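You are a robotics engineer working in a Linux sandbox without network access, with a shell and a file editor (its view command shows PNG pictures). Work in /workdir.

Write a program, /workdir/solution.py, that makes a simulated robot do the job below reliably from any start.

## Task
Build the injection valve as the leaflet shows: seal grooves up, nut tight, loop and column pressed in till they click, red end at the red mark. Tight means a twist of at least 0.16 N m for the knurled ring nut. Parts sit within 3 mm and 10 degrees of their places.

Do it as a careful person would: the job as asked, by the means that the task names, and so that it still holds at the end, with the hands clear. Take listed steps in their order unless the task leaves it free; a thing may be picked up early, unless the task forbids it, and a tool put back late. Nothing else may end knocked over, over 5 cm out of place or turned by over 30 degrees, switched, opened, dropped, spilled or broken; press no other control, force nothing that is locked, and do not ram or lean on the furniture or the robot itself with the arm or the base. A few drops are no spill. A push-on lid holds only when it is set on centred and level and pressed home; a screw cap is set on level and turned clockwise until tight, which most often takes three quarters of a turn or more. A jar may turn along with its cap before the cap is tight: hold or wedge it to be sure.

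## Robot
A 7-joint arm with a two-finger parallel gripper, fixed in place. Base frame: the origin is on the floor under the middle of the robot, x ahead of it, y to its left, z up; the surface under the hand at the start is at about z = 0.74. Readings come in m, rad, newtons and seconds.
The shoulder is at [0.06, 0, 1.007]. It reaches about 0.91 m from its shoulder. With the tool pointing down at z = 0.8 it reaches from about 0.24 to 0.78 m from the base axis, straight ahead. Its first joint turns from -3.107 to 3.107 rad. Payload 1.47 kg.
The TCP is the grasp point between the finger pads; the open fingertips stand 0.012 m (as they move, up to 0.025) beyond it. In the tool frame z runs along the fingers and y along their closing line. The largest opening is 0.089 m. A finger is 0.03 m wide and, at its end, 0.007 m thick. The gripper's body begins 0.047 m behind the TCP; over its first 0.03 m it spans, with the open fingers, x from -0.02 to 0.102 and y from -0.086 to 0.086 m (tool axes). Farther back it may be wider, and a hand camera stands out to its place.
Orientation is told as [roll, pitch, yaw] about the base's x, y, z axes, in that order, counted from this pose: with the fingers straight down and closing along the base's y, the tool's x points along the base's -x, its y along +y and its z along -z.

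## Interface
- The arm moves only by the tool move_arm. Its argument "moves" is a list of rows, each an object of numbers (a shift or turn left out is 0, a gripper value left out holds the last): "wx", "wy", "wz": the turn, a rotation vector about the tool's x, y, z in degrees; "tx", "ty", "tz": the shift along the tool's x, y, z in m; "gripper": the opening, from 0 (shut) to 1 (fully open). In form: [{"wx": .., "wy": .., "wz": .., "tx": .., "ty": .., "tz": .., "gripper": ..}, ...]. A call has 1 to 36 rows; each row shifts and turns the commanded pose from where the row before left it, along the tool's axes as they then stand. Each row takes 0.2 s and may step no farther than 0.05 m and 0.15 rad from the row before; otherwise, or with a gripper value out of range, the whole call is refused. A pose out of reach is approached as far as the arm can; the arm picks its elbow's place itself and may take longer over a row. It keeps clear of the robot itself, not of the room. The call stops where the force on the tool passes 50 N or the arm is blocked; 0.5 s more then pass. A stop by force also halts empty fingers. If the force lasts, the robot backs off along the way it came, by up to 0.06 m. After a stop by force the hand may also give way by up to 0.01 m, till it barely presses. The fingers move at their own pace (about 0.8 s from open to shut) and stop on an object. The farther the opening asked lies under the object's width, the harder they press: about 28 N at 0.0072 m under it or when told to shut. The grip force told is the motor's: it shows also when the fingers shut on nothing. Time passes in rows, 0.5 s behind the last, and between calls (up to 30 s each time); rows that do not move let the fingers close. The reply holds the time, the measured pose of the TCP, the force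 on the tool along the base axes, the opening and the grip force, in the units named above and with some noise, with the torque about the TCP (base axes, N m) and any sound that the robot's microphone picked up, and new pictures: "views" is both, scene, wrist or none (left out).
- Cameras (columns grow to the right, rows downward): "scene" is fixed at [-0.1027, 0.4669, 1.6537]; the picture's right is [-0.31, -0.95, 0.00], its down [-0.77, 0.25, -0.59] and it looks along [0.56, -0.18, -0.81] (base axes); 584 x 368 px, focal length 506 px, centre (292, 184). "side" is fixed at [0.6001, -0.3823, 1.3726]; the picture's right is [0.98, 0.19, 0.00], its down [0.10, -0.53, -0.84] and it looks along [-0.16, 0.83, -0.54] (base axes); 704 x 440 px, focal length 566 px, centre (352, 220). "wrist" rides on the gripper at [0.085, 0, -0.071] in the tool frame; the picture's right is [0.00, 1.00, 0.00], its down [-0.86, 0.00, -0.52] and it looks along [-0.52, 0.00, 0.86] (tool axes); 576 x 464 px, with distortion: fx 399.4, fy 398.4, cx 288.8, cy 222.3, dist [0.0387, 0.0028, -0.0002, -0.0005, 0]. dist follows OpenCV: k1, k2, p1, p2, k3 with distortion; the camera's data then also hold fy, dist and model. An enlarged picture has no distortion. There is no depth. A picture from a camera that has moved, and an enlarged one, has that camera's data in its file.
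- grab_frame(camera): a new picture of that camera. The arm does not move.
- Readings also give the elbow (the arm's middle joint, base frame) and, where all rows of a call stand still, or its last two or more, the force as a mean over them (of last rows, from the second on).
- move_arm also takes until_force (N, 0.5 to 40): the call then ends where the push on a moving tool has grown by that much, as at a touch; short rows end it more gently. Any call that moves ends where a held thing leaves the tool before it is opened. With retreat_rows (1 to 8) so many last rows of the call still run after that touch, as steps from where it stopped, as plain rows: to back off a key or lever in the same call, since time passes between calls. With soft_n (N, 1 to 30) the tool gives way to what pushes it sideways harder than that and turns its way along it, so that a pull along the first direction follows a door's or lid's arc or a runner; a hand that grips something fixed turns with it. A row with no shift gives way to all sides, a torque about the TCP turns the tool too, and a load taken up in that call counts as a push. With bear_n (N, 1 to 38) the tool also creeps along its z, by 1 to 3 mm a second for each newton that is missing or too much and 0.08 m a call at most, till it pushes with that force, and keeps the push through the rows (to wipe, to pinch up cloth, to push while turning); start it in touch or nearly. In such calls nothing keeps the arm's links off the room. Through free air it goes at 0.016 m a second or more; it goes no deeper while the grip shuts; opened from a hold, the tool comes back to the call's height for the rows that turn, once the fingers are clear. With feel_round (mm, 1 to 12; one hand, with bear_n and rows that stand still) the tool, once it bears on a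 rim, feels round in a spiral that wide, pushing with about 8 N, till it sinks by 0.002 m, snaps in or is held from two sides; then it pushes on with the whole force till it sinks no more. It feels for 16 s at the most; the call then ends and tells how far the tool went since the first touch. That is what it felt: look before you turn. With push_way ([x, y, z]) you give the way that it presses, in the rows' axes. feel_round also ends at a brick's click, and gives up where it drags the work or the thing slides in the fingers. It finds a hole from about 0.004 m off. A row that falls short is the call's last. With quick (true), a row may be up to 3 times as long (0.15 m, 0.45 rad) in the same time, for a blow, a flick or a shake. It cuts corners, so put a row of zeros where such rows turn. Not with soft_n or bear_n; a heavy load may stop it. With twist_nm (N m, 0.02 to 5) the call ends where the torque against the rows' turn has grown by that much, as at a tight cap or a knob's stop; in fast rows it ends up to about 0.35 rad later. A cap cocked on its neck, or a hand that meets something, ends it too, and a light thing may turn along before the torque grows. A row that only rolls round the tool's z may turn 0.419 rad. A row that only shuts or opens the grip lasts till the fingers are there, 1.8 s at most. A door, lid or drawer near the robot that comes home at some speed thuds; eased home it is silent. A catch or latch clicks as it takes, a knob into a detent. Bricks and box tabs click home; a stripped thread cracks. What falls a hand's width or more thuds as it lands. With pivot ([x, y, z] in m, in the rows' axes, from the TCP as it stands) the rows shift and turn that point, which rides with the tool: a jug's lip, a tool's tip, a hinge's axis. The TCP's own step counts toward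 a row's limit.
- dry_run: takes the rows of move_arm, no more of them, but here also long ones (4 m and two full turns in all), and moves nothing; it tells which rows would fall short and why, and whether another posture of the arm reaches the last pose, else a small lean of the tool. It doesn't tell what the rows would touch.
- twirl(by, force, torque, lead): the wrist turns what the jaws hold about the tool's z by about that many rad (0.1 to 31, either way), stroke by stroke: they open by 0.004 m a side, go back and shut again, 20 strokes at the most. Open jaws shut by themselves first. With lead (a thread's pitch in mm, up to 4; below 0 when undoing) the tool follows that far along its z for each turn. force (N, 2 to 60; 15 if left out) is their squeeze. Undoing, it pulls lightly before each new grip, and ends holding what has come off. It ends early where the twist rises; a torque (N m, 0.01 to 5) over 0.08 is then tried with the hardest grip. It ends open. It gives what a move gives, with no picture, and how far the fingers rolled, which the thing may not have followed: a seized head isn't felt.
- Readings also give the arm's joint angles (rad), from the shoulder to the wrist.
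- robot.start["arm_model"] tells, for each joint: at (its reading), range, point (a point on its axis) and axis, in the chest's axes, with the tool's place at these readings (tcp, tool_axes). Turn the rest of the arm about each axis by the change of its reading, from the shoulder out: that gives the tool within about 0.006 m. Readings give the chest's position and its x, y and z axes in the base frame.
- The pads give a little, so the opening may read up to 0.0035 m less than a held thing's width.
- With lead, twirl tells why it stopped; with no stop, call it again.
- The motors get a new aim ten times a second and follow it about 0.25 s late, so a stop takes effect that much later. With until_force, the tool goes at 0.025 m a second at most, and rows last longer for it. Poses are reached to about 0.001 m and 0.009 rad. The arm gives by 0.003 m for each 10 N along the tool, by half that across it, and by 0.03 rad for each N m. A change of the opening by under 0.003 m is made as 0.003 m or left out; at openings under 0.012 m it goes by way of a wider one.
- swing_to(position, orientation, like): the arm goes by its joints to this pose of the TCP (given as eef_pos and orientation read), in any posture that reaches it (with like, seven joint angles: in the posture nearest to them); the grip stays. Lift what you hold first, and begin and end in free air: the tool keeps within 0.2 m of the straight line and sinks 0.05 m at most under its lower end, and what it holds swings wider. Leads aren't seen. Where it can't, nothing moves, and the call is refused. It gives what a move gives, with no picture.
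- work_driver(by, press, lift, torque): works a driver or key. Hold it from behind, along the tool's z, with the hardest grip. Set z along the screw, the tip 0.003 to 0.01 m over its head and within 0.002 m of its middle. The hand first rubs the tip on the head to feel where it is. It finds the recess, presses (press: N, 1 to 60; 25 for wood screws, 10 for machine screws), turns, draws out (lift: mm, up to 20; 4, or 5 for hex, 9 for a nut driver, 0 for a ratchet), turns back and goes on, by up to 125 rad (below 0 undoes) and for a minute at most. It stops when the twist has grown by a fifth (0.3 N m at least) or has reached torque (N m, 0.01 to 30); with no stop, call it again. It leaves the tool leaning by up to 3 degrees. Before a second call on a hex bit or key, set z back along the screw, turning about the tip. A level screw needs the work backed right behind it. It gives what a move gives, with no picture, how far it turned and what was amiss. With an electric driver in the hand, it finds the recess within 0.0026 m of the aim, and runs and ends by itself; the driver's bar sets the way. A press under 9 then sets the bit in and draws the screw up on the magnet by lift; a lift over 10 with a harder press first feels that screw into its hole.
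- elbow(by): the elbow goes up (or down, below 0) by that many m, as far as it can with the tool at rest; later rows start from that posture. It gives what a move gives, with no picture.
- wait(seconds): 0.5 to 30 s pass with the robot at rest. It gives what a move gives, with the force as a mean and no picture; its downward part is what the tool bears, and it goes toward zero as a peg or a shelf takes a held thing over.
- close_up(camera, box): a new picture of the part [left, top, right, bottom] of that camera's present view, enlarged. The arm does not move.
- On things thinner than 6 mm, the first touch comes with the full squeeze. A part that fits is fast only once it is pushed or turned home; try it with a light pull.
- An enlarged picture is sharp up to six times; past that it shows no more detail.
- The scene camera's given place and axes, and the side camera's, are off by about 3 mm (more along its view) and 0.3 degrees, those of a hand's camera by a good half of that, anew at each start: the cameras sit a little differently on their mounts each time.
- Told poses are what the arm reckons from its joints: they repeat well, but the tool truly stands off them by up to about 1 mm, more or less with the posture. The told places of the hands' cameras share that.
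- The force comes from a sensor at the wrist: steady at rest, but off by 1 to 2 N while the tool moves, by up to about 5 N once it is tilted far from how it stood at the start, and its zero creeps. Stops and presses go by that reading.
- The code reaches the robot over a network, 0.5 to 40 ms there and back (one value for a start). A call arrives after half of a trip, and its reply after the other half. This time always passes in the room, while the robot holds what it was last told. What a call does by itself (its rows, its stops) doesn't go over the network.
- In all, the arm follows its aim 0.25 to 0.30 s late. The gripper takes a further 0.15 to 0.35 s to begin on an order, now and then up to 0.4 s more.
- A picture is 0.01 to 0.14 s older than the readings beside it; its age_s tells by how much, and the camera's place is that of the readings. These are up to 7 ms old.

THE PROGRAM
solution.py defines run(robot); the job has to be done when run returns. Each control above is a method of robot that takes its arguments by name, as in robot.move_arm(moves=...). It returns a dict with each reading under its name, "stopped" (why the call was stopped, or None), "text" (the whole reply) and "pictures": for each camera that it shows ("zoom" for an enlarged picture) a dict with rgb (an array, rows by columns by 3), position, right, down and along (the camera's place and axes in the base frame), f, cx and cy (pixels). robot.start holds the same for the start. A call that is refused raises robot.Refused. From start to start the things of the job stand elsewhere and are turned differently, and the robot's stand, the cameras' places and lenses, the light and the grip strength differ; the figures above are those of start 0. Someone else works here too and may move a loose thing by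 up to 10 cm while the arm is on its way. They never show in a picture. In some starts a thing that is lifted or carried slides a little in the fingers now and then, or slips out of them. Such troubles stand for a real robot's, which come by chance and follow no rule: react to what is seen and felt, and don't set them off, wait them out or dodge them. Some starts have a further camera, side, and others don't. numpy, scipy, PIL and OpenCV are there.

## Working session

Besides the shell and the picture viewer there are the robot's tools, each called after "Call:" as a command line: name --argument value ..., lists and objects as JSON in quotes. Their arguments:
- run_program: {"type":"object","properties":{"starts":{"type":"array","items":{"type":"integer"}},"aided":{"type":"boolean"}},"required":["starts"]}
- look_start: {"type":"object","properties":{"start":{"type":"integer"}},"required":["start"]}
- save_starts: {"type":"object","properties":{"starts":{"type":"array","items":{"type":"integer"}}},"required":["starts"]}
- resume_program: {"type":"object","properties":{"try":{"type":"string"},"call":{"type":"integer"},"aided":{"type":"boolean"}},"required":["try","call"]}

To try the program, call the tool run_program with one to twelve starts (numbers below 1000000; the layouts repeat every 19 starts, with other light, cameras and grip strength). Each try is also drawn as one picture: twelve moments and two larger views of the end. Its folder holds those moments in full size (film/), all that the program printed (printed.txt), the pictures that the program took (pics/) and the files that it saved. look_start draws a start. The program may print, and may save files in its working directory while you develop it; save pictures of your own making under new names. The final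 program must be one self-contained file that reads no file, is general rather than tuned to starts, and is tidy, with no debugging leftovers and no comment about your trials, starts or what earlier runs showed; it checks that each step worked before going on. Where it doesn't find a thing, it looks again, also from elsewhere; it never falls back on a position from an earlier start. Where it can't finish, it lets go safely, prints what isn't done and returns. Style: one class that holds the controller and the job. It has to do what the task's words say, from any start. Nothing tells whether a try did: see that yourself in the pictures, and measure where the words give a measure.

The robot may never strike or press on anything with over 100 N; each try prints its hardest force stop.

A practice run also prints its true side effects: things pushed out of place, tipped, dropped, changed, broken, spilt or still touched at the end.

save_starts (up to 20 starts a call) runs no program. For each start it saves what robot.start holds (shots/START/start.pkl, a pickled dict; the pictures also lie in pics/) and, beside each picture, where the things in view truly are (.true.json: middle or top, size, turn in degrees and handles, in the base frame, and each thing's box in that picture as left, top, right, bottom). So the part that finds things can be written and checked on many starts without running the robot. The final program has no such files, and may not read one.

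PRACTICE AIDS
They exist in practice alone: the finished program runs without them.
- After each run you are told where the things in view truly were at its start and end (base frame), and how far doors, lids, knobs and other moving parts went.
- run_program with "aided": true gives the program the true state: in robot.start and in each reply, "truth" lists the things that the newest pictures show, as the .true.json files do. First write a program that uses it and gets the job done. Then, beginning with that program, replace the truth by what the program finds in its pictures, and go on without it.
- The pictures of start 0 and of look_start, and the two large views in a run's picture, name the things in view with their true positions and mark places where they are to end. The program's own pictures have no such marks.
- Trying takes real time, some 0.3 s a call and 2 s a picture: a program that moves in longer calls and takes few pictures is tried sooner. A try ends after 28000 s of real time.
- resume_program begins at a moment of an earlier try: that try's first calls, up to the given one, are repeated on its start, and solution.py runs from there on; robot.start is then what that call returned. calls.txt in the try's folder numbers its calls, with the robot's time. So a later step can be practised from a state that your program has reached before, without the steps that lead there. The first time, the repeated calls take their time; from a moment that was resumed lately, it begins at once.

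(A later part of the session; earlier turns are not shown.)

```bash
cd /workdir && ls && ls src dev && wc -l src/*.py && cat dev/build.sh
```

```text
dev
m.png
pics
runs
shots
solution.py
src
start0
dev:
base.py
build.sh
dims.py
ev.sh
hooks.py
kin.py
lg.sh
lib.py
mosaic.py
p_drop.py
p_drop1.py
p_loop.py
p_nut.py
step.py
step2.py
sub.py
t1.py
t2.py
t3.py
t4.py
t5.py
t6.py
tri.py
vis.py

src:
a_geometry.py
b_models.py
c_fit.py
d_find.py
e_arm.py
f_plan.py
g_job.py
   63 src/a_geometry.py
  206 src/b_models.py
  248 src/c_fit.py
  163 src/d_find.py
   93 src/e_arm.py
  118 src/f_plan.py
  782 src/g_job.py
 1673 total
#!/bin/bash
cd /workdir; cat src/*.py "$@" > solution.py; python3 -m py_compile solution.py; rm -rf __pycache__
```

```bash
cd /workdir && sed -n 1,420p src/g_job.py
```

```text
# ---------------------------------------------------------------- the controller and the job

# Overhead stations: bearing from the shoulder in degrees, and distance from it.
OVERHEAD = [(0, 440), (28, 440), (56, 440), (62, 710), (42, 710), (22, 710), (2, 710)]
FARTHER = [(-22, 680), (-35, 440), (30, 560), (85, 440), (85, 680)]
# Stations round the valve: bearing from straight outwards, and elevation.
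ALL_ROUND = [(-2.1, 1.03), (-1, 1.35), (0, 1.03), (1, 1.35), (2.1, 1.03)]
SLANTING = [(0.9, 0.85), (-0.9, 0.85), (2.1, 0.95), (-2.1, 0.95)]
SQUEEZE, SHOVE = 7.5, 45
ON_TABLE = (2, 2, 0.6, 0, 0, 0.05)
ANYHOW = (2, 2, 2, 0.04, 0.04, 0.05)
UNSURE = (3, 3, 7, 0.05, 0.05, 0.05)
NUDGES = [(0, 0), (0, 0), (0.8, 0.8), (-0.8, -0.8)]
WIGGLE = [(*1.3 * min(k / 8, 1, (20 - k) / 4) * np.array([np.cos(k * PI / 4), np.sin(k * PI / 4)]),
           -min(k, 3.5)) for k in range(1, 21)]


class ValveBuilder:
    """A step that fails raises RuntimeError; the part is then looked for and tried again."""

    def __init__(self, robot):
        self.robot = robot
        self.arm = arm_of(robot.start)
        self.shoulder = self.arm["points"][1]
        self.reading = robot.start
        self.tool = self.aim = tool_pose(robot.start)
        self.first_view = view_of(robot.start["pictures"]["wrist"])
        self.mount = np.eye(4)
        self.places = {}
        self.last_seen = {}
        self.footprint = []
        self.overhead = []
        self.shunned = []
        self.holding = self.held = self.held_width = None
        self.clicked = False
        self.done = []

    # ------------------------------------------------------------ moving

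    @property
    def width(self):
        return 1000 * self.reading["width"]

    def note(self, reading, aim=None, trust=1.0):
        """Take in a reply; tells whether the call ran to its end.  The arm settles a little
        beside its aim, so the aim that is kept leans to the measured pose only by `trust`."""
        self.reading, self.tool = reading, tool_pose(reading)
        self.clicked |= any(sound in reading["text"] for sound in ("snap", "click"))
        whole = not reading["stopped"] and "out of reach" not in reading["text"]
        if whole and aim is not None:
            miss = inverse(aim) @ self.tool
            self.aim = aim @ shift(*trust * miss[:3, 3]) @ turn(*trust * rotation_of(miss))
        else:
            self.aim = self.tool
        if self.holding and ("left the tool" in reading["text"]
                             or self.width < self.held_width - 4):
            self.last_seen[self.holding], self.holding = self.tool @ self.held, None
            raise RuntimeError("it slipped out of the fingers")
        return whole

    def follow(self, poses, opening=None, trust=0.4, **options):
        for begin in range(0, len(poses), 36):
            batch = poses[begin:begin + 36]
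            rows = rows_through(self.aim, batch)
            if opening is not None:
                rows[0]["gripper"] = float(np.clip(opening / FULL_OPENING, 0, 1))
            if not self.note(self.robot.move_arm(moves=rows, **options), batch[-1], trust):
                return False
        return True

    def move(self, pose, pitch=20, **options):
        return self.follow(between(self.aim, pose, pitch), **options)

    def set_fingers(self, opening):
        self.follow([self.aim], opening, 0)

    def swing(self, pose):
        """Go to a pose in free air by the joints, into the posture that plans rely on."""
        joints = posture(self.arm, pose)
        if joints is None:
            return False
        angles = Rotation.from_matrix((pose @ LEVEL_TOOL)[:3, :3]).as_euler("xyz")
        try:
            return self.note(self.robot.swing_to(position=(pose[:3, 3] / 1000).tolist(),
                                                 orientation=angles.tolist(),
                                                 like=joints.tolist()))
        except self.robot.Refused:
            return False

    def raised(self, pose, height):
        """The pose taken up to that height, and towards the shoulder as far as reach demands."""
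        pose = shift(z=max(height - pose[2, 3], 0)) @ pose
        inward = (self.shoulder - pose[:3, 3]) * [1, 1, 0]
        for k in np.arange(0, 0.2, 0.01):
            if posture(self.arm, shift(*k * inward) @ pose, -0.1) is not None:
                return shift(*k * inward) @ pose
        return pose

    def route(self, pose, roll, opening):
        """The way up and across to over the pose that clears everything, as low as that allows."""
        best, least = None, np.inf
        pitch, lowest = (25, TABLE + 50) if self.holding else (40, TABLE + 100)
        for height in np.arange(max(min(self.tool[2, 3], pose[2, 3]), lowest), TABLE + 520, 15):
            if height / 30 > least:
                break
            top, over = self.raised(self.aim, height), self.raised(pose, height)
            across = between(top, over, 15, 0.1, roll)
            cost = height / 30
            for step in across[::-1]:
                if cost < least:
                    cost = max(cost, height / 30 + 30 * (7 - self.gap(step, opening)),
                               height / 30 + 6 - self.strange_gap(step, opening))
            if cost < least:
                least = cost
                best = between(self.aim, top, 25) + between(top, over, pitch, roll=roll)
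        return best

    def travel(self, pose, opening=None):
        """Go to a pose over everything that stands about; the last of a descent is felt."""
        joints = posture(self.arm, pose, 0)
        if joints is None:
            raise RuntimeError("a pose is out of reach")
        if abs(self.reading["joint angles"][2]) > 0.45 and not self.holding:
            self.move(self.raised(self.aim, TABLE + 290), 40)
            self.swing(self.raised(pose, TABLE + 290))
        change = joints - self.reading["joint angles"]
        roll = change[6] - change[0] - change[2] * np.cos(joints[1])
        way, low = self.route(pose, roll, max(self.width, opening or 0)), TABLE + 100
        way += [step for step in between(way[-1], pose, 25) if step[2, 3] > low]
        if self.follow(way, opening, 0.7) and pose[2, 3] <= low:
            self.move(pose, 5, until_force=8)
        if np.linalg.norm(self.tool[:3, 3] - pose[:3, 3]) > 12:
            self.shunned.append(self.tool)
            self.move(shift(z=25) @ self.aim, 5)
            raise RuntimeError("the arm was held up on its way")

    def settle(self, pose):
        """Go to a pose close by, and once more if the tool still stands beside it."""
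        if (self.move(pose, 5, until_force=8)
                and np.linalg.norm(self.tool[:2, 3] - pose[:2, 3]) > 0.7):
            self.move(pose, 5)

    # ------------------------------------------------------------ room

    def things(self, *but):
        return [(MODELS[name], pose) for name, pose in self.places.items() if name not in but]

    def hand(self, opening, shut_to=None):
        """Boxes round the hand and, unless a grip is being tried, round what it holds."""
        boxes = hand_boxes(opening, shut_to)
        if self.holding and shut_to is None:
            points = apply(self.held, MODELS[self.holding]["skin"])
            boxes.append(tuple(np.c_[points.min(0), points.max(0)].ravel()))
        return tuple(boxes)

    def gap(self, tool, opening, shut_to=None, but=None):
        """How far the hand keeps from the known things; the table is known most surely."""
        boxes = self.hand(opening, shut_to)
        gap = apply(tool, box_corners(boxes))[:, 2].min() - TABLE
        gap += 4 * (gap > 1.2)
        for thing, pose in self.things(but):
            local = inverse(tool) @ pose
            if gap > 0 and np.linalg.norm(apply(local, thing["middle"])) < thing["radius"] + 220:
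                gap = min(gap, box_gap(boxes, apply(local, thing["skin"])))
        return gap

    def strange_gap(self, tool, opening):
        return clutter_gap(self.overhead, apply(tool, box_skin(self.hand(opening))))

    def risk(self, tool, opening):
        """The cost of coming near strange things, or near a pose in which the hand was stopped."""
        alike = sum(np.linalg.norm((tool - pose)[:3] * [120, 120, 120, 1]) < 85 for pose in self.shunned)
        return max(0, 6 - self.strange_gap(tool, opening)) / 2 + 5 * alike

    def may_reach(self, tool, width):
        """A quick test: the hand points downwards, clears the table and is within arm's length."""
        return (tool[2, 2] < -0.4 and np.linalg.norm(apply(tool, WRIST) - self.shoulder) < REACH
                and apply(tool, box_corners(self.hand(width + 5, width)))[:, 2].min() > TABLE + 1.2)

    def best_goal(self, name, held, width, goals, least=np.inf, slack=1.2):
        """(cost, goal) for the goal to which the hand brings a part most easily."""
        best, options = None, [(goal, goal @ inverse(held)) for goal in goals]
        for goal, tool in sorted(options, key=lambda o: o[1][:2, 0] @ (self.shoulder - o[1][:3, 3])[:2]):
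            cost = 20 * (1 + tool[2, 2]) ** 2
            if cost >= least or not self.may_reach(shift(z=slack) @ tool, width):
                continue
            joints = posture(self.arm, tool, 0.3 - slack / 10)
            if joints is not None and cost + abs(joints[6]) / 3 < least:
                gap = self.gap(tool, width + 5, width, name)
                cost += abs(joints[6]) / 3 + cramped(gap + 1.5 + slack) + self.risk(tool, width + 5)
                if cost < least:
                    least, best = cost, goal
        return least, best

    def plan(self, name, goals, least):
        """The best grip for taking the part to one of `goals(held)`, or None."""
        pose, best = self.places[name], None
        for cost, held, width in grips_of(name, pose):
            if cost >= least:
                break
            tool = pose @ inverse(held)
            if not self.may_reach(tool, width) or not any(
                    self.may_reach(goal @ inverse(held), width) for goal in goals(held)):
                continue
            squeeze, opening = min(
                (cramped(self.gap(tool, width + spare, width, name)) + extra, width + spare)
                for spare, extra in ((10, 0), (5, 1.5)))
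            joints = posture(self.arm, tool, 0.2) if cost + squeeze < least else None
            if joints is None:
                continue
            cost += squeeze + abs(joints[6]) / 4 + self.risk(tool, opening)
            onward, goal = self.best_goal(name, held, width, goals(held), least - cost, 0)
            if goal is not None:
                least, best = cost + onward, dict(held=held, width=width, opening=opening, goal=goal)
        return best

    def free_spot(self, name):
        """A roomy, handy place on the table, among the places where things stood."""
        start = (self.tool if self.holding else self.places[name])[:2, 3]
        others = np.vstack([apply(pose, thing["skin"][::7]) for thing, pose in self.things(name)])

        def cost(spot):
            room = min(np.linalg.norm(others[:, :2] - spot, axis=1).min(),
                       clutter_gap(self.overhead, np.array([[*spot, TABLE + 10]])))
            return (3 * max(0, 85 - room) + abs(np.linalg.norm(spot - self.shoulder[:2]) - 480)
                    + 0.25 * np.linalg.norm(spot - start))

        return min((a + k * (b - a) for a, b in itertools.combinations(self.footprint, 2)
                    for k in np.linspace(0, 1, 7)), key=cost)

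    def spot_goals(self, name, spot, tilt, bearings):
        """Goals for laying the part down at that tilt, its top towards one of the bearings."""
        def goals(held):
            poses = [turn(z=bearing) @ turn(y=tilt) @ turn(z=a) @ squared(held)
                     for bearing in bearings for a in (HALVES if tilt else [0])]
            if name in REVERSIBLE:
                poses += [p @ turned_over(REVERSIBLE[name]) for p in poses]
            return [shift(*spot, TABLE - apply(p, MODELS[name]["skin"])[:, 2].min()) @ p
                    for p in poses]

        return goals

    def seat(self, name):
        return self.places["base"] @ PARTS[name]["seat"] if name in PARTS else self.places["base"]

    def seat_goals(self, name):
        return lambda held: twins(name, shift(z=PARTS[name]["short"]) @ self.seat(name), held)

    def detours(self, name):
        """Ways to lay a part down so that it can be taken again better, the best first:
        those that leave it standing, and those that leave it lying."""
        spot, spec = self.free_spot(name), PARTS[name]
        inward = np.arctan2(*(self.shoulder[:2] - spot)[::-1])
        leans = [] if name in CLICKING else sorted({0, spec["rights"] / 2, spec["rights"]})
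        side = spec["tilts"][name not in CLICKING]
        bearings = [[PI, 2, -2]] if name == "column" else np.outer((0.4, 1.0, 1.6), BOTH)
        return ([self.spot_goals(name, spot, lean, inward + np.arange(8) * PI / 4) for lean in leans],
                [self.spot_goals(name, spot, tilt, inward + np.array(asides))
                 for tilt in (side, side + 0.1) for asides in bearings])

    def choose_grip(self, name):
        """An easy grip that takes the part to its seat; else one that leads to such a grip;
        else an awkward one; else one that at least lays it down differently; else None."""
        seat, (standing, lying) = self.seat_goals(name), self.detours(name)
        steady = standing if PARTS[name]["rights"] else []
        for goals, limit in [(seat, 9)] + [(way, 25) for way in (*steady, seat, *standing, *lying)]:
            grip = self.plan(name, goals, limit)
            if grip and (goals is seat or abs(grip["goal"] - self.places[name])[:3, 2:].max(0)
                         @ [100, 1] > 40):
                return dict(grip, detour=None if goals is seat else goals)
        return None

    # ------------------------------------------------------------ seeing

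    def fingers(self):
        return [(hand_model(self.width), self.tool)]

    def in_the_way(self, *but):
        things = self.things(*but) + self.fingers()
        if self.holding not in (None, *but):
            things.append((MODELS[self.holding], self.tool @ self.held))
        return things

    def overview(self):
        return view_of(self.robot.grab_frame(camera="wrist")["pictures"]["wrist"], self.mount)

    def close_up(self, points, margin):
        """An enlarged view of the points."""
        camera = self.tool @ inverse(self.arm["tool"]) @ self.first_view["told"] @ self.mount
        pixels, scale = project(dict(self.first_view, camera=camera), points)
        low, high, size = pixels.min(0), pixels.max(0), self.first_view["size"]
        span = size * np.clip(((high - low + 2 * margin / scale.mean()) / size).max(), 1 / 6, 1)
        corner = np.clip((low + high - span) / 2, 0, size - span)
        box = np.round([*corner, *corner + span]).astype(int).tolist()
        return view_of(self.robot.close_up(camera="wrist", box=box)["pictures"]["zoom"], self.mount)

    def refine(self, name, pose, views, play, doubt):
        """(share, pose) of a thing that is nearly there, but may be spun by up to `play`."""
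        thing, others = MODELS[name], self.in_the_way(name)
        play = min(play, {"column": PI / 6, "loop": 0.3}.get(name, PI / 2))
        if len(thing["marks"]):
            pose = spin(thing, pose, views[0], np.arange(-play, play, 0.045), others)
        pose, share, _ = polish(thing, pose, views, doubt, others=others, rough=thing["rough"])
        return share, facing(name, views[0], pose)

    def fit(self, name, pose, view, reach, doubt):
        """Fit a resting thing that may be off by `reach`: (share, pose)."""
        thing, others = MODELS[name], self.in_the_way(name)
        pose = sweep(thing, pose, view, reach, others=others)[1]
        if abs(pose[2, 2]) < 0.97 or name in ("base", "stand"):
            pose = wheel(thing, pose, view, apply(pose, thing["middle"]),
                         np.arange(-0.2, 0.201, 0.01), 0.8)
            pose = sweep(thing, pose, view, 3, others=others)[1]
        return self.refine(name, pose, [view], PI / 2, doubt)

    def sight(self, name, pose, reach):
        """Look closely at a thing that should rest at about this pose: (share, pose)."""
        points = apply(pose, MODELS[name]["skin"])
        view = self.close_up(points, reach)
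        plain = abs(pose[2, 2]) > 0.995 and points[:, 2].min() < TABLE + 20
        return self.fit(name, pose, view, reach, ON_TABLE if plain else ANYHOW)

    def landing(self, name, lie, key, view, pixel):
        """Where a key that is seen at the pixel is, if its thing lies like that on whatever
        is under it; None if that is out of reach."""
        height = apply(resting(name, lie), key[1])[2]
        ray = np.stack([cast(view, pixel, TABLE + height + level) for level in range(130, -1, -1)])
        hit = np.zeros(len(ray), bool)
        for thing, pose in self.things(name):
            hit |= within(thing["solid"], apply(inverse(pose), ray - (height - 0.4) * UP), -0.1)
        point = ray[max(hit.argmax() - 1, 0)] if hit.any() else ray[-1]
        return point if 200 < np.linalg.norm((point - self.shoulder)[:2]) < 930 else None

    def leads(self, name, view, ignored=False):
        """(key, pixel) for the patches of a thing's colours that no other loose part explains."""
        loose = self.things(name, "base", "stand", "loop")
        covered = shadow_of(view, self.fingers() + loose, 2) | ignored
        return [(key, pixel) for key in KEYS[name]
                for pixel in patches(view, key[0], *key[2:], covered)]

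    def spot(self, name, view, leads):
        """(share, pose) of the best find of a thing that rests on the table as it usually does."""
        lie, found, best = (FLAT if name in CLICKING else 0, 0), [], (0.0, None)
        for key, pixel in leads:
            point = self.landing(name, lie, key, view, pixel)
            if point is not None and point[2] < TABLE + apply(resting(name, lie), key[1])[2] + 1:
                found += guesses(name, lie, view, key, point)
        for pose in itertools.islice(distinct(found, 0.47), 2):
            if best[0] < 0.8:
                best = max(best, self.sight(name, pose, 6), key=first)
        return best

    def make_out(self, name, key, view, pixel):
        """(share, pose) of a part that may lie in any way, with that key at the pixel."""
        thing, others, found = MODELS[name], self.in_the_way(name), []
        tilts = [*PARTS[name]["tilts"], *np.arange(0.3, FLAT if name in FLAT_RINGS else PI, 0.3)]
        lies = list(itertools.product(tilts, np.arange(0, PI, PI / 5) if name == "loop" else [0]))
        points = [self.landing(name, lie, key, view, pixel) for lie in lies]
        if any(point is None for point in points):
            return 0.0, None
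        room = np.linalg.norm(thing["skin"] - key[1], axis=1).max()
        view = self.close_up(np.stack(points), room + 8)
        for lie, point in zip(lies, points):
            found += guesses(name, lie, view, key, point, 1.0)
        best = 0.0, None
        for pose in itertools.islice(distinct(found, 0.35), 8):
            if best[0] < 0.8:
                pose = tumble(thing, pose, view, others)[1]
                best = max(best, self.refine(name, pose, [view], PI / 2, UNSURE), key=first)
        return best

    def pin_down(self, name, pose):
        """Fit a part in two views together, which tells its height and unmasks look-alikes."""
        thing, middle = MODELS[name], apply(pose, MODELS[name]["middle"])
        views = [self.close_up(apply(pose, thing["skin"]), 8)]
        ray = middle - views[0]["camera"][:3, 3]
        side = np.sign(np.cross(middle - self.shoulder, ray)[2])
        self.travel(self.above(middle, 150 * side))
        views.append(self.close_up(apply(pose, thing["skin"]), 16))
        axes = [ray / np.linalg.norm(ray), 0.1 * views[1]["camera"][:3, 1]]
        pose = sweep(thing, pose, views[1], 25, axes, self.in_the_way(name))[1]
        share, pose = self.refine(name, pose, views, 0.3, ANYHOW)
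        if share > 0.48:
            self.places[name] = pose
        return name in self.places

    def overhead_pose(self, bearing, distance, height=500):
        point = self.shoulder + distance * np.array([np.cos(bearing), np.sin(bearing), 0])
        return station(point * [1, 1, 0] + TABLE * UP, height, bearing, PI / 2)

    def above(self, point, aside):
        """An overhead station that far to the left of a point."""
        x, y, _ = point - self.shoulder
        distance = np.clip(np.hypot(x, y) - 30, 400, 720)
        return self.overhead_pose(np.arctan2(y, x) + aside / distance, distance, 400)

    def survey(self):
        """Find every thing from above, and map what else stands about."""
        shares, views = {name: 0.55 for name in KEYS if name != "loop"}, []
        for bearing, distance in OVERHEAD + FARTHER:
            if len(views) >= len(OVERHEAD) and len(self.places) == len(KEYS):
                break
            pose = self.overhead_pose(np.radians(bearing), distance)
            if not self.swing(pose):
                continue
            view = dict(self.overview(), station=pose)
            views.append((view, self.fingers()))
            for name in [name for name in shares if shares[name] < 0.8]:
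                share, pose = self.spot(name, view, self.leads(name, view))
                if share > shares[name]:
                    shares[name], self.places[name] = share, pose
            if "stand" in self.places:
                self.places["loop"] = self.places["stand"] @ LOOP_IN_STAND
        if "base" not in self.places:
            raise RuntimeError("the valve's base was not found")
        self.footprint = [pose[:2, 3] for pose in self.places.values()]
        for view, fingers in views:
            self.overhead.append(dict(view, clutter=clutter_map(view, self.things(), fingers)))
            view["tone"][shadow_of(view, self.things("base"), 2)] = 0
```

```bash
cd /workdir && sed -n 420,790p src/g_job.py
```

```text
    def search(self, name):
        """Look for a part that is not where it was: first where the table has changed since
        the survey, beginning near its last place, and then everywhere."""
        near = self.last_seen.get(name, self.places["base"])[:3, 3]
        stations = [(view["station"], view) for view in sorted(
            self.overhead, key=lambda view: np.linalg.norm(view["camera"][:3, 3] - near))]
        stations += [(self.above(near, aside), None) for aside in (0, 130, -130)]
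        stations += [(self.overhead_pose(np.radians(b), d), None) for b, d in FARTHER + OVERHEAD]
        for pose, before in stations:
            if posture(self.arm, pose) is None:
                continue
            self.travel(pose, FULL_OPENING)
            view = self.overview()
            ignored = before is not None and unchanged(view, before)
            if name == "loop":
                share, pose = self.spot("stand", view, self.leads("stand", view, ignored))
                if share > 0.7:
                    self.places.update(stand=pose, loop=pose @ LOOP_IN_STAND)
                    return
            leads = self.leads(name, view, ignored)
            best = self.spot(name, view, leads)
            for key, pixel in [lead for lead in leads if lead[0][0] != "dot"][:8]:
                if best[0] < 0.75:
                    best = max(best, self.make_out(name, key, view, pixel), key=first)
            if best[0] > 0.48 and self.pin_down(name, best[1]):
                return
        raise RuntimeError("it was not found")

    def walk_round(self, point, stations):
        """Take the camera to each of the stations round a point that is within reach."""
        outward = np.arctan2(*(point - self.shoulder)[1::-1])
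        for bearing, elevation in stations:
            pose = station(point, 240, outward + bearing, elevation)
            if posture(self.arm, pose) is not None:
                self.travel(pose)
                yield

    def calibrate(self):
        """Look at the base from several sides, to learn how the camera sits on the hand."""
        sights, base = [], self.places["base"]
        for _ in self.walk_round(apply(base, [45, 0, 60]), ALL_ROUND):
            view = self.close_up(apply(base, MODELS["base"]["edges"][:, :3]), 12)
            found = self.fit("base", base, view, 10, [2, 2, 2, 0, 0, 0.02])[1]
            _, share, matches = polish(MODELS["base"], found, [view], [1, 1, 1, 0.005, 0.005, 0.01],
                                       others=self.in_the_way("base"))
            if share > 0.5:
                sights.append(matches)
        if len(sights) < 2:
            raise RuntimeError("the valve's base was not made out")
        self.mount, self.places["base"] = calibrate(base, sights)
        for view in self.overhead:
            view["camera"] = view["told"] @ self.mount

    def measure_held(self):
        """See how the part sits in the fingers by now."""
        thing, axes, others = MODELS[self.holding], self.tool[:3, :3], self.fingers()
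        pose = self.tool @ self.held
        view = self.close_up(apply(pose, thing["skin"]), 10)
        if self.holding == "column":
            pose = spin(thing, pose, view, np.arange(-PI / 6, PI / 6, 0.05), others)
        best, found = 0.4, pose
        for slid in (None, 0, 0.1, -0.1, 0.2, -0.2, 0.35, -0.35):
            start, loose = pose, 1 if slid is None else 2.5
            if slid is not None:
                start = swivel(pose, slid * axes[:, 1], apply(self.tool, [0, 0, 20]))
                start = sweep(thing, start, view, 10, axes.T[::2], others)[1]
            doubt = np.array([1.2, 0.5, 0.8, 0.008, 0.025, 0.02]) * [loose, 1, loose, 1, loose, 1]
            start, share, _ = polish(thing, start, [view], doubt, axes, others, thing["rough"])
            share -= 0.3 * abs(slid or 0) + 0.01 * np.linalg.norm(start[:3, 3] - pose[:3, 3])
            if share > best + 0.04:
                best, found = share, start
            if best > 0.8 and (slid is not None or best > 0.88):
                break
        if PARTS[self.holding]["turns"]:
            share, spun = self.refine(self.holding, found, [view], 0.35, [0.3] * 3 + [0.01] * 3)
            found = spun if share > best - 0.02 else found
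        self.held = inverse(self.tool) @ found

    def drift_of(self, mate, around):
        """The motion that takes a thing of the valve from its seat to where it is seen."""
        seat, view = self.seat(mate), self.close_up(around, 6)
        doubt = [0.7, 0.7, 0.15, 0, 0, 0.015 if mate in PARTS else 0.002]
        seen, share, _ = polish(MODELS[mate], seat, [view], doubt, others=self.in_the_way(mate))
        seen = shift(z=seat[2, 3] - seen[2, 3]) @ seen
        return seen @ inverse(seat) if share > 0.55 else np.eye(4)

    # ------------------------------------------------------------ handling

    def shove(self, name):
        """Push a part that can't be gripped where it lies into the open, with shut fingertips."""
        points = apply(self.places[name], MODELS[name]["skin"][::3])
        middle = points.mean(0)
        others = cKDTree(np.vstack([apply(pose, thing["skin"]) for thing, pose in self.things(name)]))
        outward = np.cross((middle - self.shoulder), UP)
        options = []
        for bearing, lean, yaw in itertools.product(np.arange(16) * PI / 8, (0, 0.3, 0.6),
                                                    np.arange(8) * PI / 4):
            way = SHOVE * np.array([np.cos(bearing), np.sin(bearing), 0])
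            tool = turn(*lean * outward / np.linalg.norm(outward)) @ turn(z=yaw) @ LEVEL_TOOL
            tool = shift(*middle[:2], points[:, 2].min() + 2.5 + 14 * lean) @ tool @ shift(z=-fingertip(0))
            room = [min(others.query(points + k * way + 2 * UP)[0].min(), 30) for k in (0.3, 0.6, 1)]
            cost = (4 * lean - min(room[0], 3) - min(room[1], 3) - room[2] / 6
                    + abs(np.linalg.norm((middle + way - self.shoulder)[:2]) - 480) / 40)
            options.append((cost, tool, way))
        for _, tool, way in sorted(options, key=first):
            while box_gap(self.hand(0), apply(inverse(tool), points)) < 3:
                tool = shift(*-way / SHOVE) @ tool
            if all(self.gap(shift(*k * way) @ tool, 0, but=name) > 1.5
                   and self.risk(shift(*k * way) @ tool, 0) < 2
                   and posture(self.arm, shift(*k * way) @ tool, 0.2) is not None for k in (0, 0.5, 1)):
                self.travel(tool, 0)
                self.last_seen[name] = self.places.pop(name)
                self.move(shift(*way) @ tool, 3, until_force=4)
                self.move(shift(*-0.1 * way + 60 * UP) @ self.aim, 10)
                return
        self.last_seen[name] = self.places.pop(name)
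        raise RuntimeError("there is no way to get at it")

    def pick(self, name, grip):
        """Take the part; False if a last look shows that it lies otherwise than planned."""
        before, held = self.places[name], grip["held"]
        top = apply(held, MODELS[name]["skin"])[:, 2].min()
        back = max(35, fingertip(grip["width"]) - top + 12)
        self.travel(before @ inverse(held) @ shift(z=-back), grip["opening"])
        self.last_seen[name] = self.places.pop(name)
        share, pose = self.sight(name, before, 10)
        if share < 0.5:
            return False
        self.places[name] = pose
        if abs(pose[2, 2]) < 0.7 and name != "loop":
            change = inverse(before) @ pose
            held = held @ turn(z=np.arctan2(change[1, 0], change[0, 0]))
        tool = pose @ inverse(held)
        change = held @ inverse(before) @ tool
        if np.linalg.norm(change[:3, 3]) > 7 or np.linalg.norm(rotation_of(change)) > 0.15:
            return False
        self.settle(tool @ shift(z=6 - back))
        self.move(tool, 4, until_force=6)
        if np.linalg.norm(self.tool[:3, 3] - tool[:3, 3]) < 3:
            self.set_fingers(grip["width"] - SQUEEZE)
        self.places.pop(name)
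        if abs(self.width - grip["width"] + 1) > 3:
            self.shunned.append(self.tool)
            self.let_go(grip["opening"], back)
            raise RuntimeError("the fingers missed it")
        self.holding, self.held, self.held_width = name, inverse(self.tool) @ pose, self.width
        self.clicked = False
        self.held = shift(y=-apply(self.held, MODELS[name]["middle"])[1] / 2) @ self.held
        self.move(shift(z=10) @ self.aim, 3)
        return True

    def let_go(self, opening, back):
        if self.holding:
            self.places[self.holding] = self.tool @ self.held
        self.holding = None
        self.set_fingers(opening)
        self.move(self.aim @ shift(z=-back), 10)

    def hover(self, goals, height):
        """Carry the held part over the best of the goals, and measure it there: that goal."""
        for _ in range(2):
            goal = self.best_goal(self.holding, self.held, self.held_width, goals(self.held))[1]
            if goal is None:
                raise RuntimeError("it sits badly in the fingers")
            self.travel(shift(z=height) @ goal @ inverse(self.held))
            self.measure_held()
            miss = inverse(shift(z=height) @ goal) @ self.tool @ self.held
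            if np.linalg.norm(miss[:3, 3]) < 6 and np.linalg.norm(rotation_of(miss)) < 0.08:
                break
        return goal

    def put_down(self, goals):
        goal = self.hover(goals, 14)
        self.settle(shift(z=5) @ goal @ inverse(self.held))
        self.move(shift(z=-4) @ goal @ inverse(self.held), 1, until_force=3.5)
        name = self.holding
        self.let_go(self.held_width + 16, 45)
        self.last_seen[name] = self.places.pop(name)

    def fetch(self, name):
        """Get the part into the fingers, by way of the table if it can't go straight in;
        False if it turns out to be in its seat."""
        for _ in range(7):
            if name not in self.places:
                self.search(name)
            if self.is_seated(name):
                return False
            grip = self.choose_grip(name)
            if grip is None:
                self.shove(name)
            elif self.pick(name, grip):
                if not grip["detour"]:
                    return True
                self.put_down(grip["detour"])
        raise RuntimeError("it could not be brought into a fit position")

    # ------------------------------------------------------------ the job

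    def offset(self, name, pose):
        """How far a part is beside and above its seat, and by what angle it is off."""
        seat = self.seat(name)
        if name in REVERSIBLE and pose[2, 2] < 0:
            pose = pose @ turned_over(REVERSIBLE[name])
        angle = angle_between(pose[:3, 2], seat[:3, 2])
        if PARTS[name]["turns"]:
            angle = max(angle, abs(wrap(angle_between(pose[:3, 0], seat[:3, 0]), PI)))
        way = pose[:3, 3] - seat[:3, 3]
        return np.hypot(*way[:2]), way[2], angle

    def is_seated(self, name):
        """Whether the part is in its seat; the nut need not be screwed down for that."""
        if name not in self.places:
            return False
        beside, height, angle = self.offset(name, self.places[name])
        return beside < 2.3 and -2.5 < height < (9 if name == "nut" else 2) and angle < 0.11

    def lower(self, tool):
        """Feel down to the tool pose, circling lightly on whatever stops it: whether it arrived."""
        for tries_left in (2, 1, 0):
            self.move(shift(z=-2) @ tool, 0.8, trust=0, until_force=3)
            height = self.tool[2, 3] - tool[2, 3]
            if height < 2 or not tries_left:
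                return height < 2
            self.follow([shift(*step) @ shift(z=height) @ tool for step in WIGGLE], trust=0)

    def insert(self, name):
        """Lower the held part into its seat and leave it there."""
        spec = PARTS[name]
        entry = spec["entry"] - spec["short"]
        for nudge in NUDGES:
            goal = self.hover(self.seat_goals(name), entry + 9)
            drift = self.drift_of(spec["mate"], apply(goal, MODELS[name]["skin"]))
            tool = shift(*nudge) @ drift @ goal @ inverse(self.held)
            self.settle(shift(z=entry + 2.5) @ tool)
            if self.lower(tool):
                self.let_go(self.held_width + 7, 40)
                return
            self.move(shift(z=entry + 9) @ tool, 6)
        raise RuntimeError("it doesn't go in")

    def inspect(self, name):
        """See how a part sits on the valve; it counts as lost if it isn't made out."""
        thing, pose = MODELS[name], self.places.pop(name, self.last_seen.get(name))
        self.last_seen[name], others = pose, self.in_the_way()
        view = self.close_up(apply(pose, thing["skin"]), 12)
        across = np.cross(view["camera"][:3, 2], UP)
        axes = [across / np.linalg.norm(across), UP]
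        seat = apply(self.seat(name), thing["middle"])
        best = 0.45
        for start in (shift(*seat - apply(pose, thing["middle"])) @ pose, pose,
                      sweep(thing, pose, view, 9, axes, others)[1]):
            if name == "column":
                start = spin(thing, start, view, np.arange(0, PI / 3, 0.05), others)
            found, share, _ = polish(thing, start, [view], [0.7, 0.7, 2, 0.02, 0.02, 0.03],
                                     others=others, rough=thing["rough"])
            if share > best + 0.04:
                best, self.places[name] = share, facing(name, view, found)

    def confirm(self, name):
        """Whether a part is in its seat; while it doesn't seem to be, look from other sides."""
        self.inspect(name)
        if not self.is_seated(name):
            middle = apply(self.seat(name), MODELS[name]["middle"])
            for _ in itertools.islice(self.walk_round(middle, SLANTING), 2):
                self.inspect(name)
                if self.is_seated(name):
                    break
        return self.is_seated(name)

    def over_seat(self, name, height):
        """The upright tool pose at that height over a part's seat, closing across it."""
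        seat = self.places["base"] @ shift(*PARTS[name]["seat"][:3, 3] + height * UP)
        turns = [PI] if name == "column" else np.arange(12) * PI / 6
        return max((seat @ turn(z=a) @ LEVEL_TOOL for a in turns),
                   key=lambda tool: tool[:2, 0] @ (tool[:3, 3] - self.shoulder)[:2])

    def tighten(self):
        """Run the nut down its thread, and feel that it holds the twist."""
        tool = self.over_seat("nut", 48 + self.offset("nut", self.places["nut"])[1])
        self.travel(shift(z=40) @ tool, 68)
        self.move(tool, 4, until_force=6)
        for _ in range(3):
            if not self.note(self.robot.twirl(by=12, force=25, torque=TIGHT, lead=THREAD_PITCH)):
                break
        self.set_fingers(55 - SQUEEZE)
        self.follow([self.aim @ turn(z=0.02 * k) for k in range(1, 25)], twist_nm=TIGHT)
        tight = bool(self.reading["stopped"]) and self.width > 50
        self.let_go(68, 45)
        self.places["nut"] = self.seat("nut")
        if not self.confirm("nut") or not tight or self.offset("nut", self.places["nut"])[1] > 2:
            raise RuntimeError("it is not tight")

    def press_home(self, name):
        """Push the part down with the shut fingertips, harder each time, till it clicks.
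        Under load the hand strays outwards, so it is aimed a little inwards."""
        tool = self.over_seat(name, CLICKING[name] + fingertip(0))
        inward = (self.shoulder - tool[:3, 3]) * [1, 1, 0]
        way = 0.4 * inward / np.linalg.norm(inward) - UP
        self.travel(shift(z=14) @ tool, 0)
        self.set_fingers(0)
        self.settle(shift(z=4) @ tool)
        self.move(tool, 1, trust=0, until_force=8)
        for depth in (6, 11, 16, 21, 26, 30):
            if self.clicked or self.reading["ft_force"][2] > 32:
                break
            self.move(shift(*depth * way) @ tool, 1, trust=0, until_force=25)
        self.move(shift(z=3) @ tool, 2, trust=0)
        self.move(shift(z=40) @ tool, 10, opening=45)
        self.confirm(name)
        if not self.clicked:
            raise RuntimeError("it didn't click")

    def install(self, name):
        if self.holding or self.fetch(name):
            self.insert(name)
            self.confirm(name)
        if self.is_seated(name) and name == "nut":
            self.tighten()
        if self.is_seated(name) and name in CLICKING and not self.clicked:
            self.press_home(name)
        if not self.is_seated(name):
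            raise RuntimeError("it doesn't sit in its place")

    def free_hand(self):
        """Lay down what is held, if need be just as it hangs in the fingers."""
        if not self.holding:
            return
        name = self.holding
        self.move(shift(z=15) @ self.aim, 5)
        hanging = self.tool @ self.held
        hanging[:3, 3] = 0
        hanging[:3, 3] = *self.free_spot(name), TABLE - apply(hanging, MODELS[name]["skin"])[:, 2].min()
        for goals in itertools.chain(*self.detours(name), [lambda held: [hanging]]):
            if self.best_goal(name, self.held, self.held_width, goals(self.held))[1] is not None:
                self.put_down(goals)
                break

    def attempt(self, step, *arguments):
        try:
            step(*arguments)
        except (RuntimeError, self.robot.Refused) as trouble:
            print(f"{step.__name__} {' '.join(arguments)}: {trouble}")
            return False
        return True

    def build(self):
        if self.attempt(self.survey) and any(self.attempt(self.calibrate) for _ in range(2)):
            for name in PARTS:
                for _ in range(7):
                    if self.attempt(self.install, name):
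                        self.done.append(name)
                        break
                    self.attempt(self.free_hand)
                else:
                    break
        self.move(self.raised(self.aim, TABLE + 260))
        undone = [spec["label"] for name, spec in PARTS.items() if name not in self.done]
        print("Not fitted: " + ", ".join(undone) if undone else "The valve is built.")


def run(robot):
    ValveBuilder(robot).build()
```

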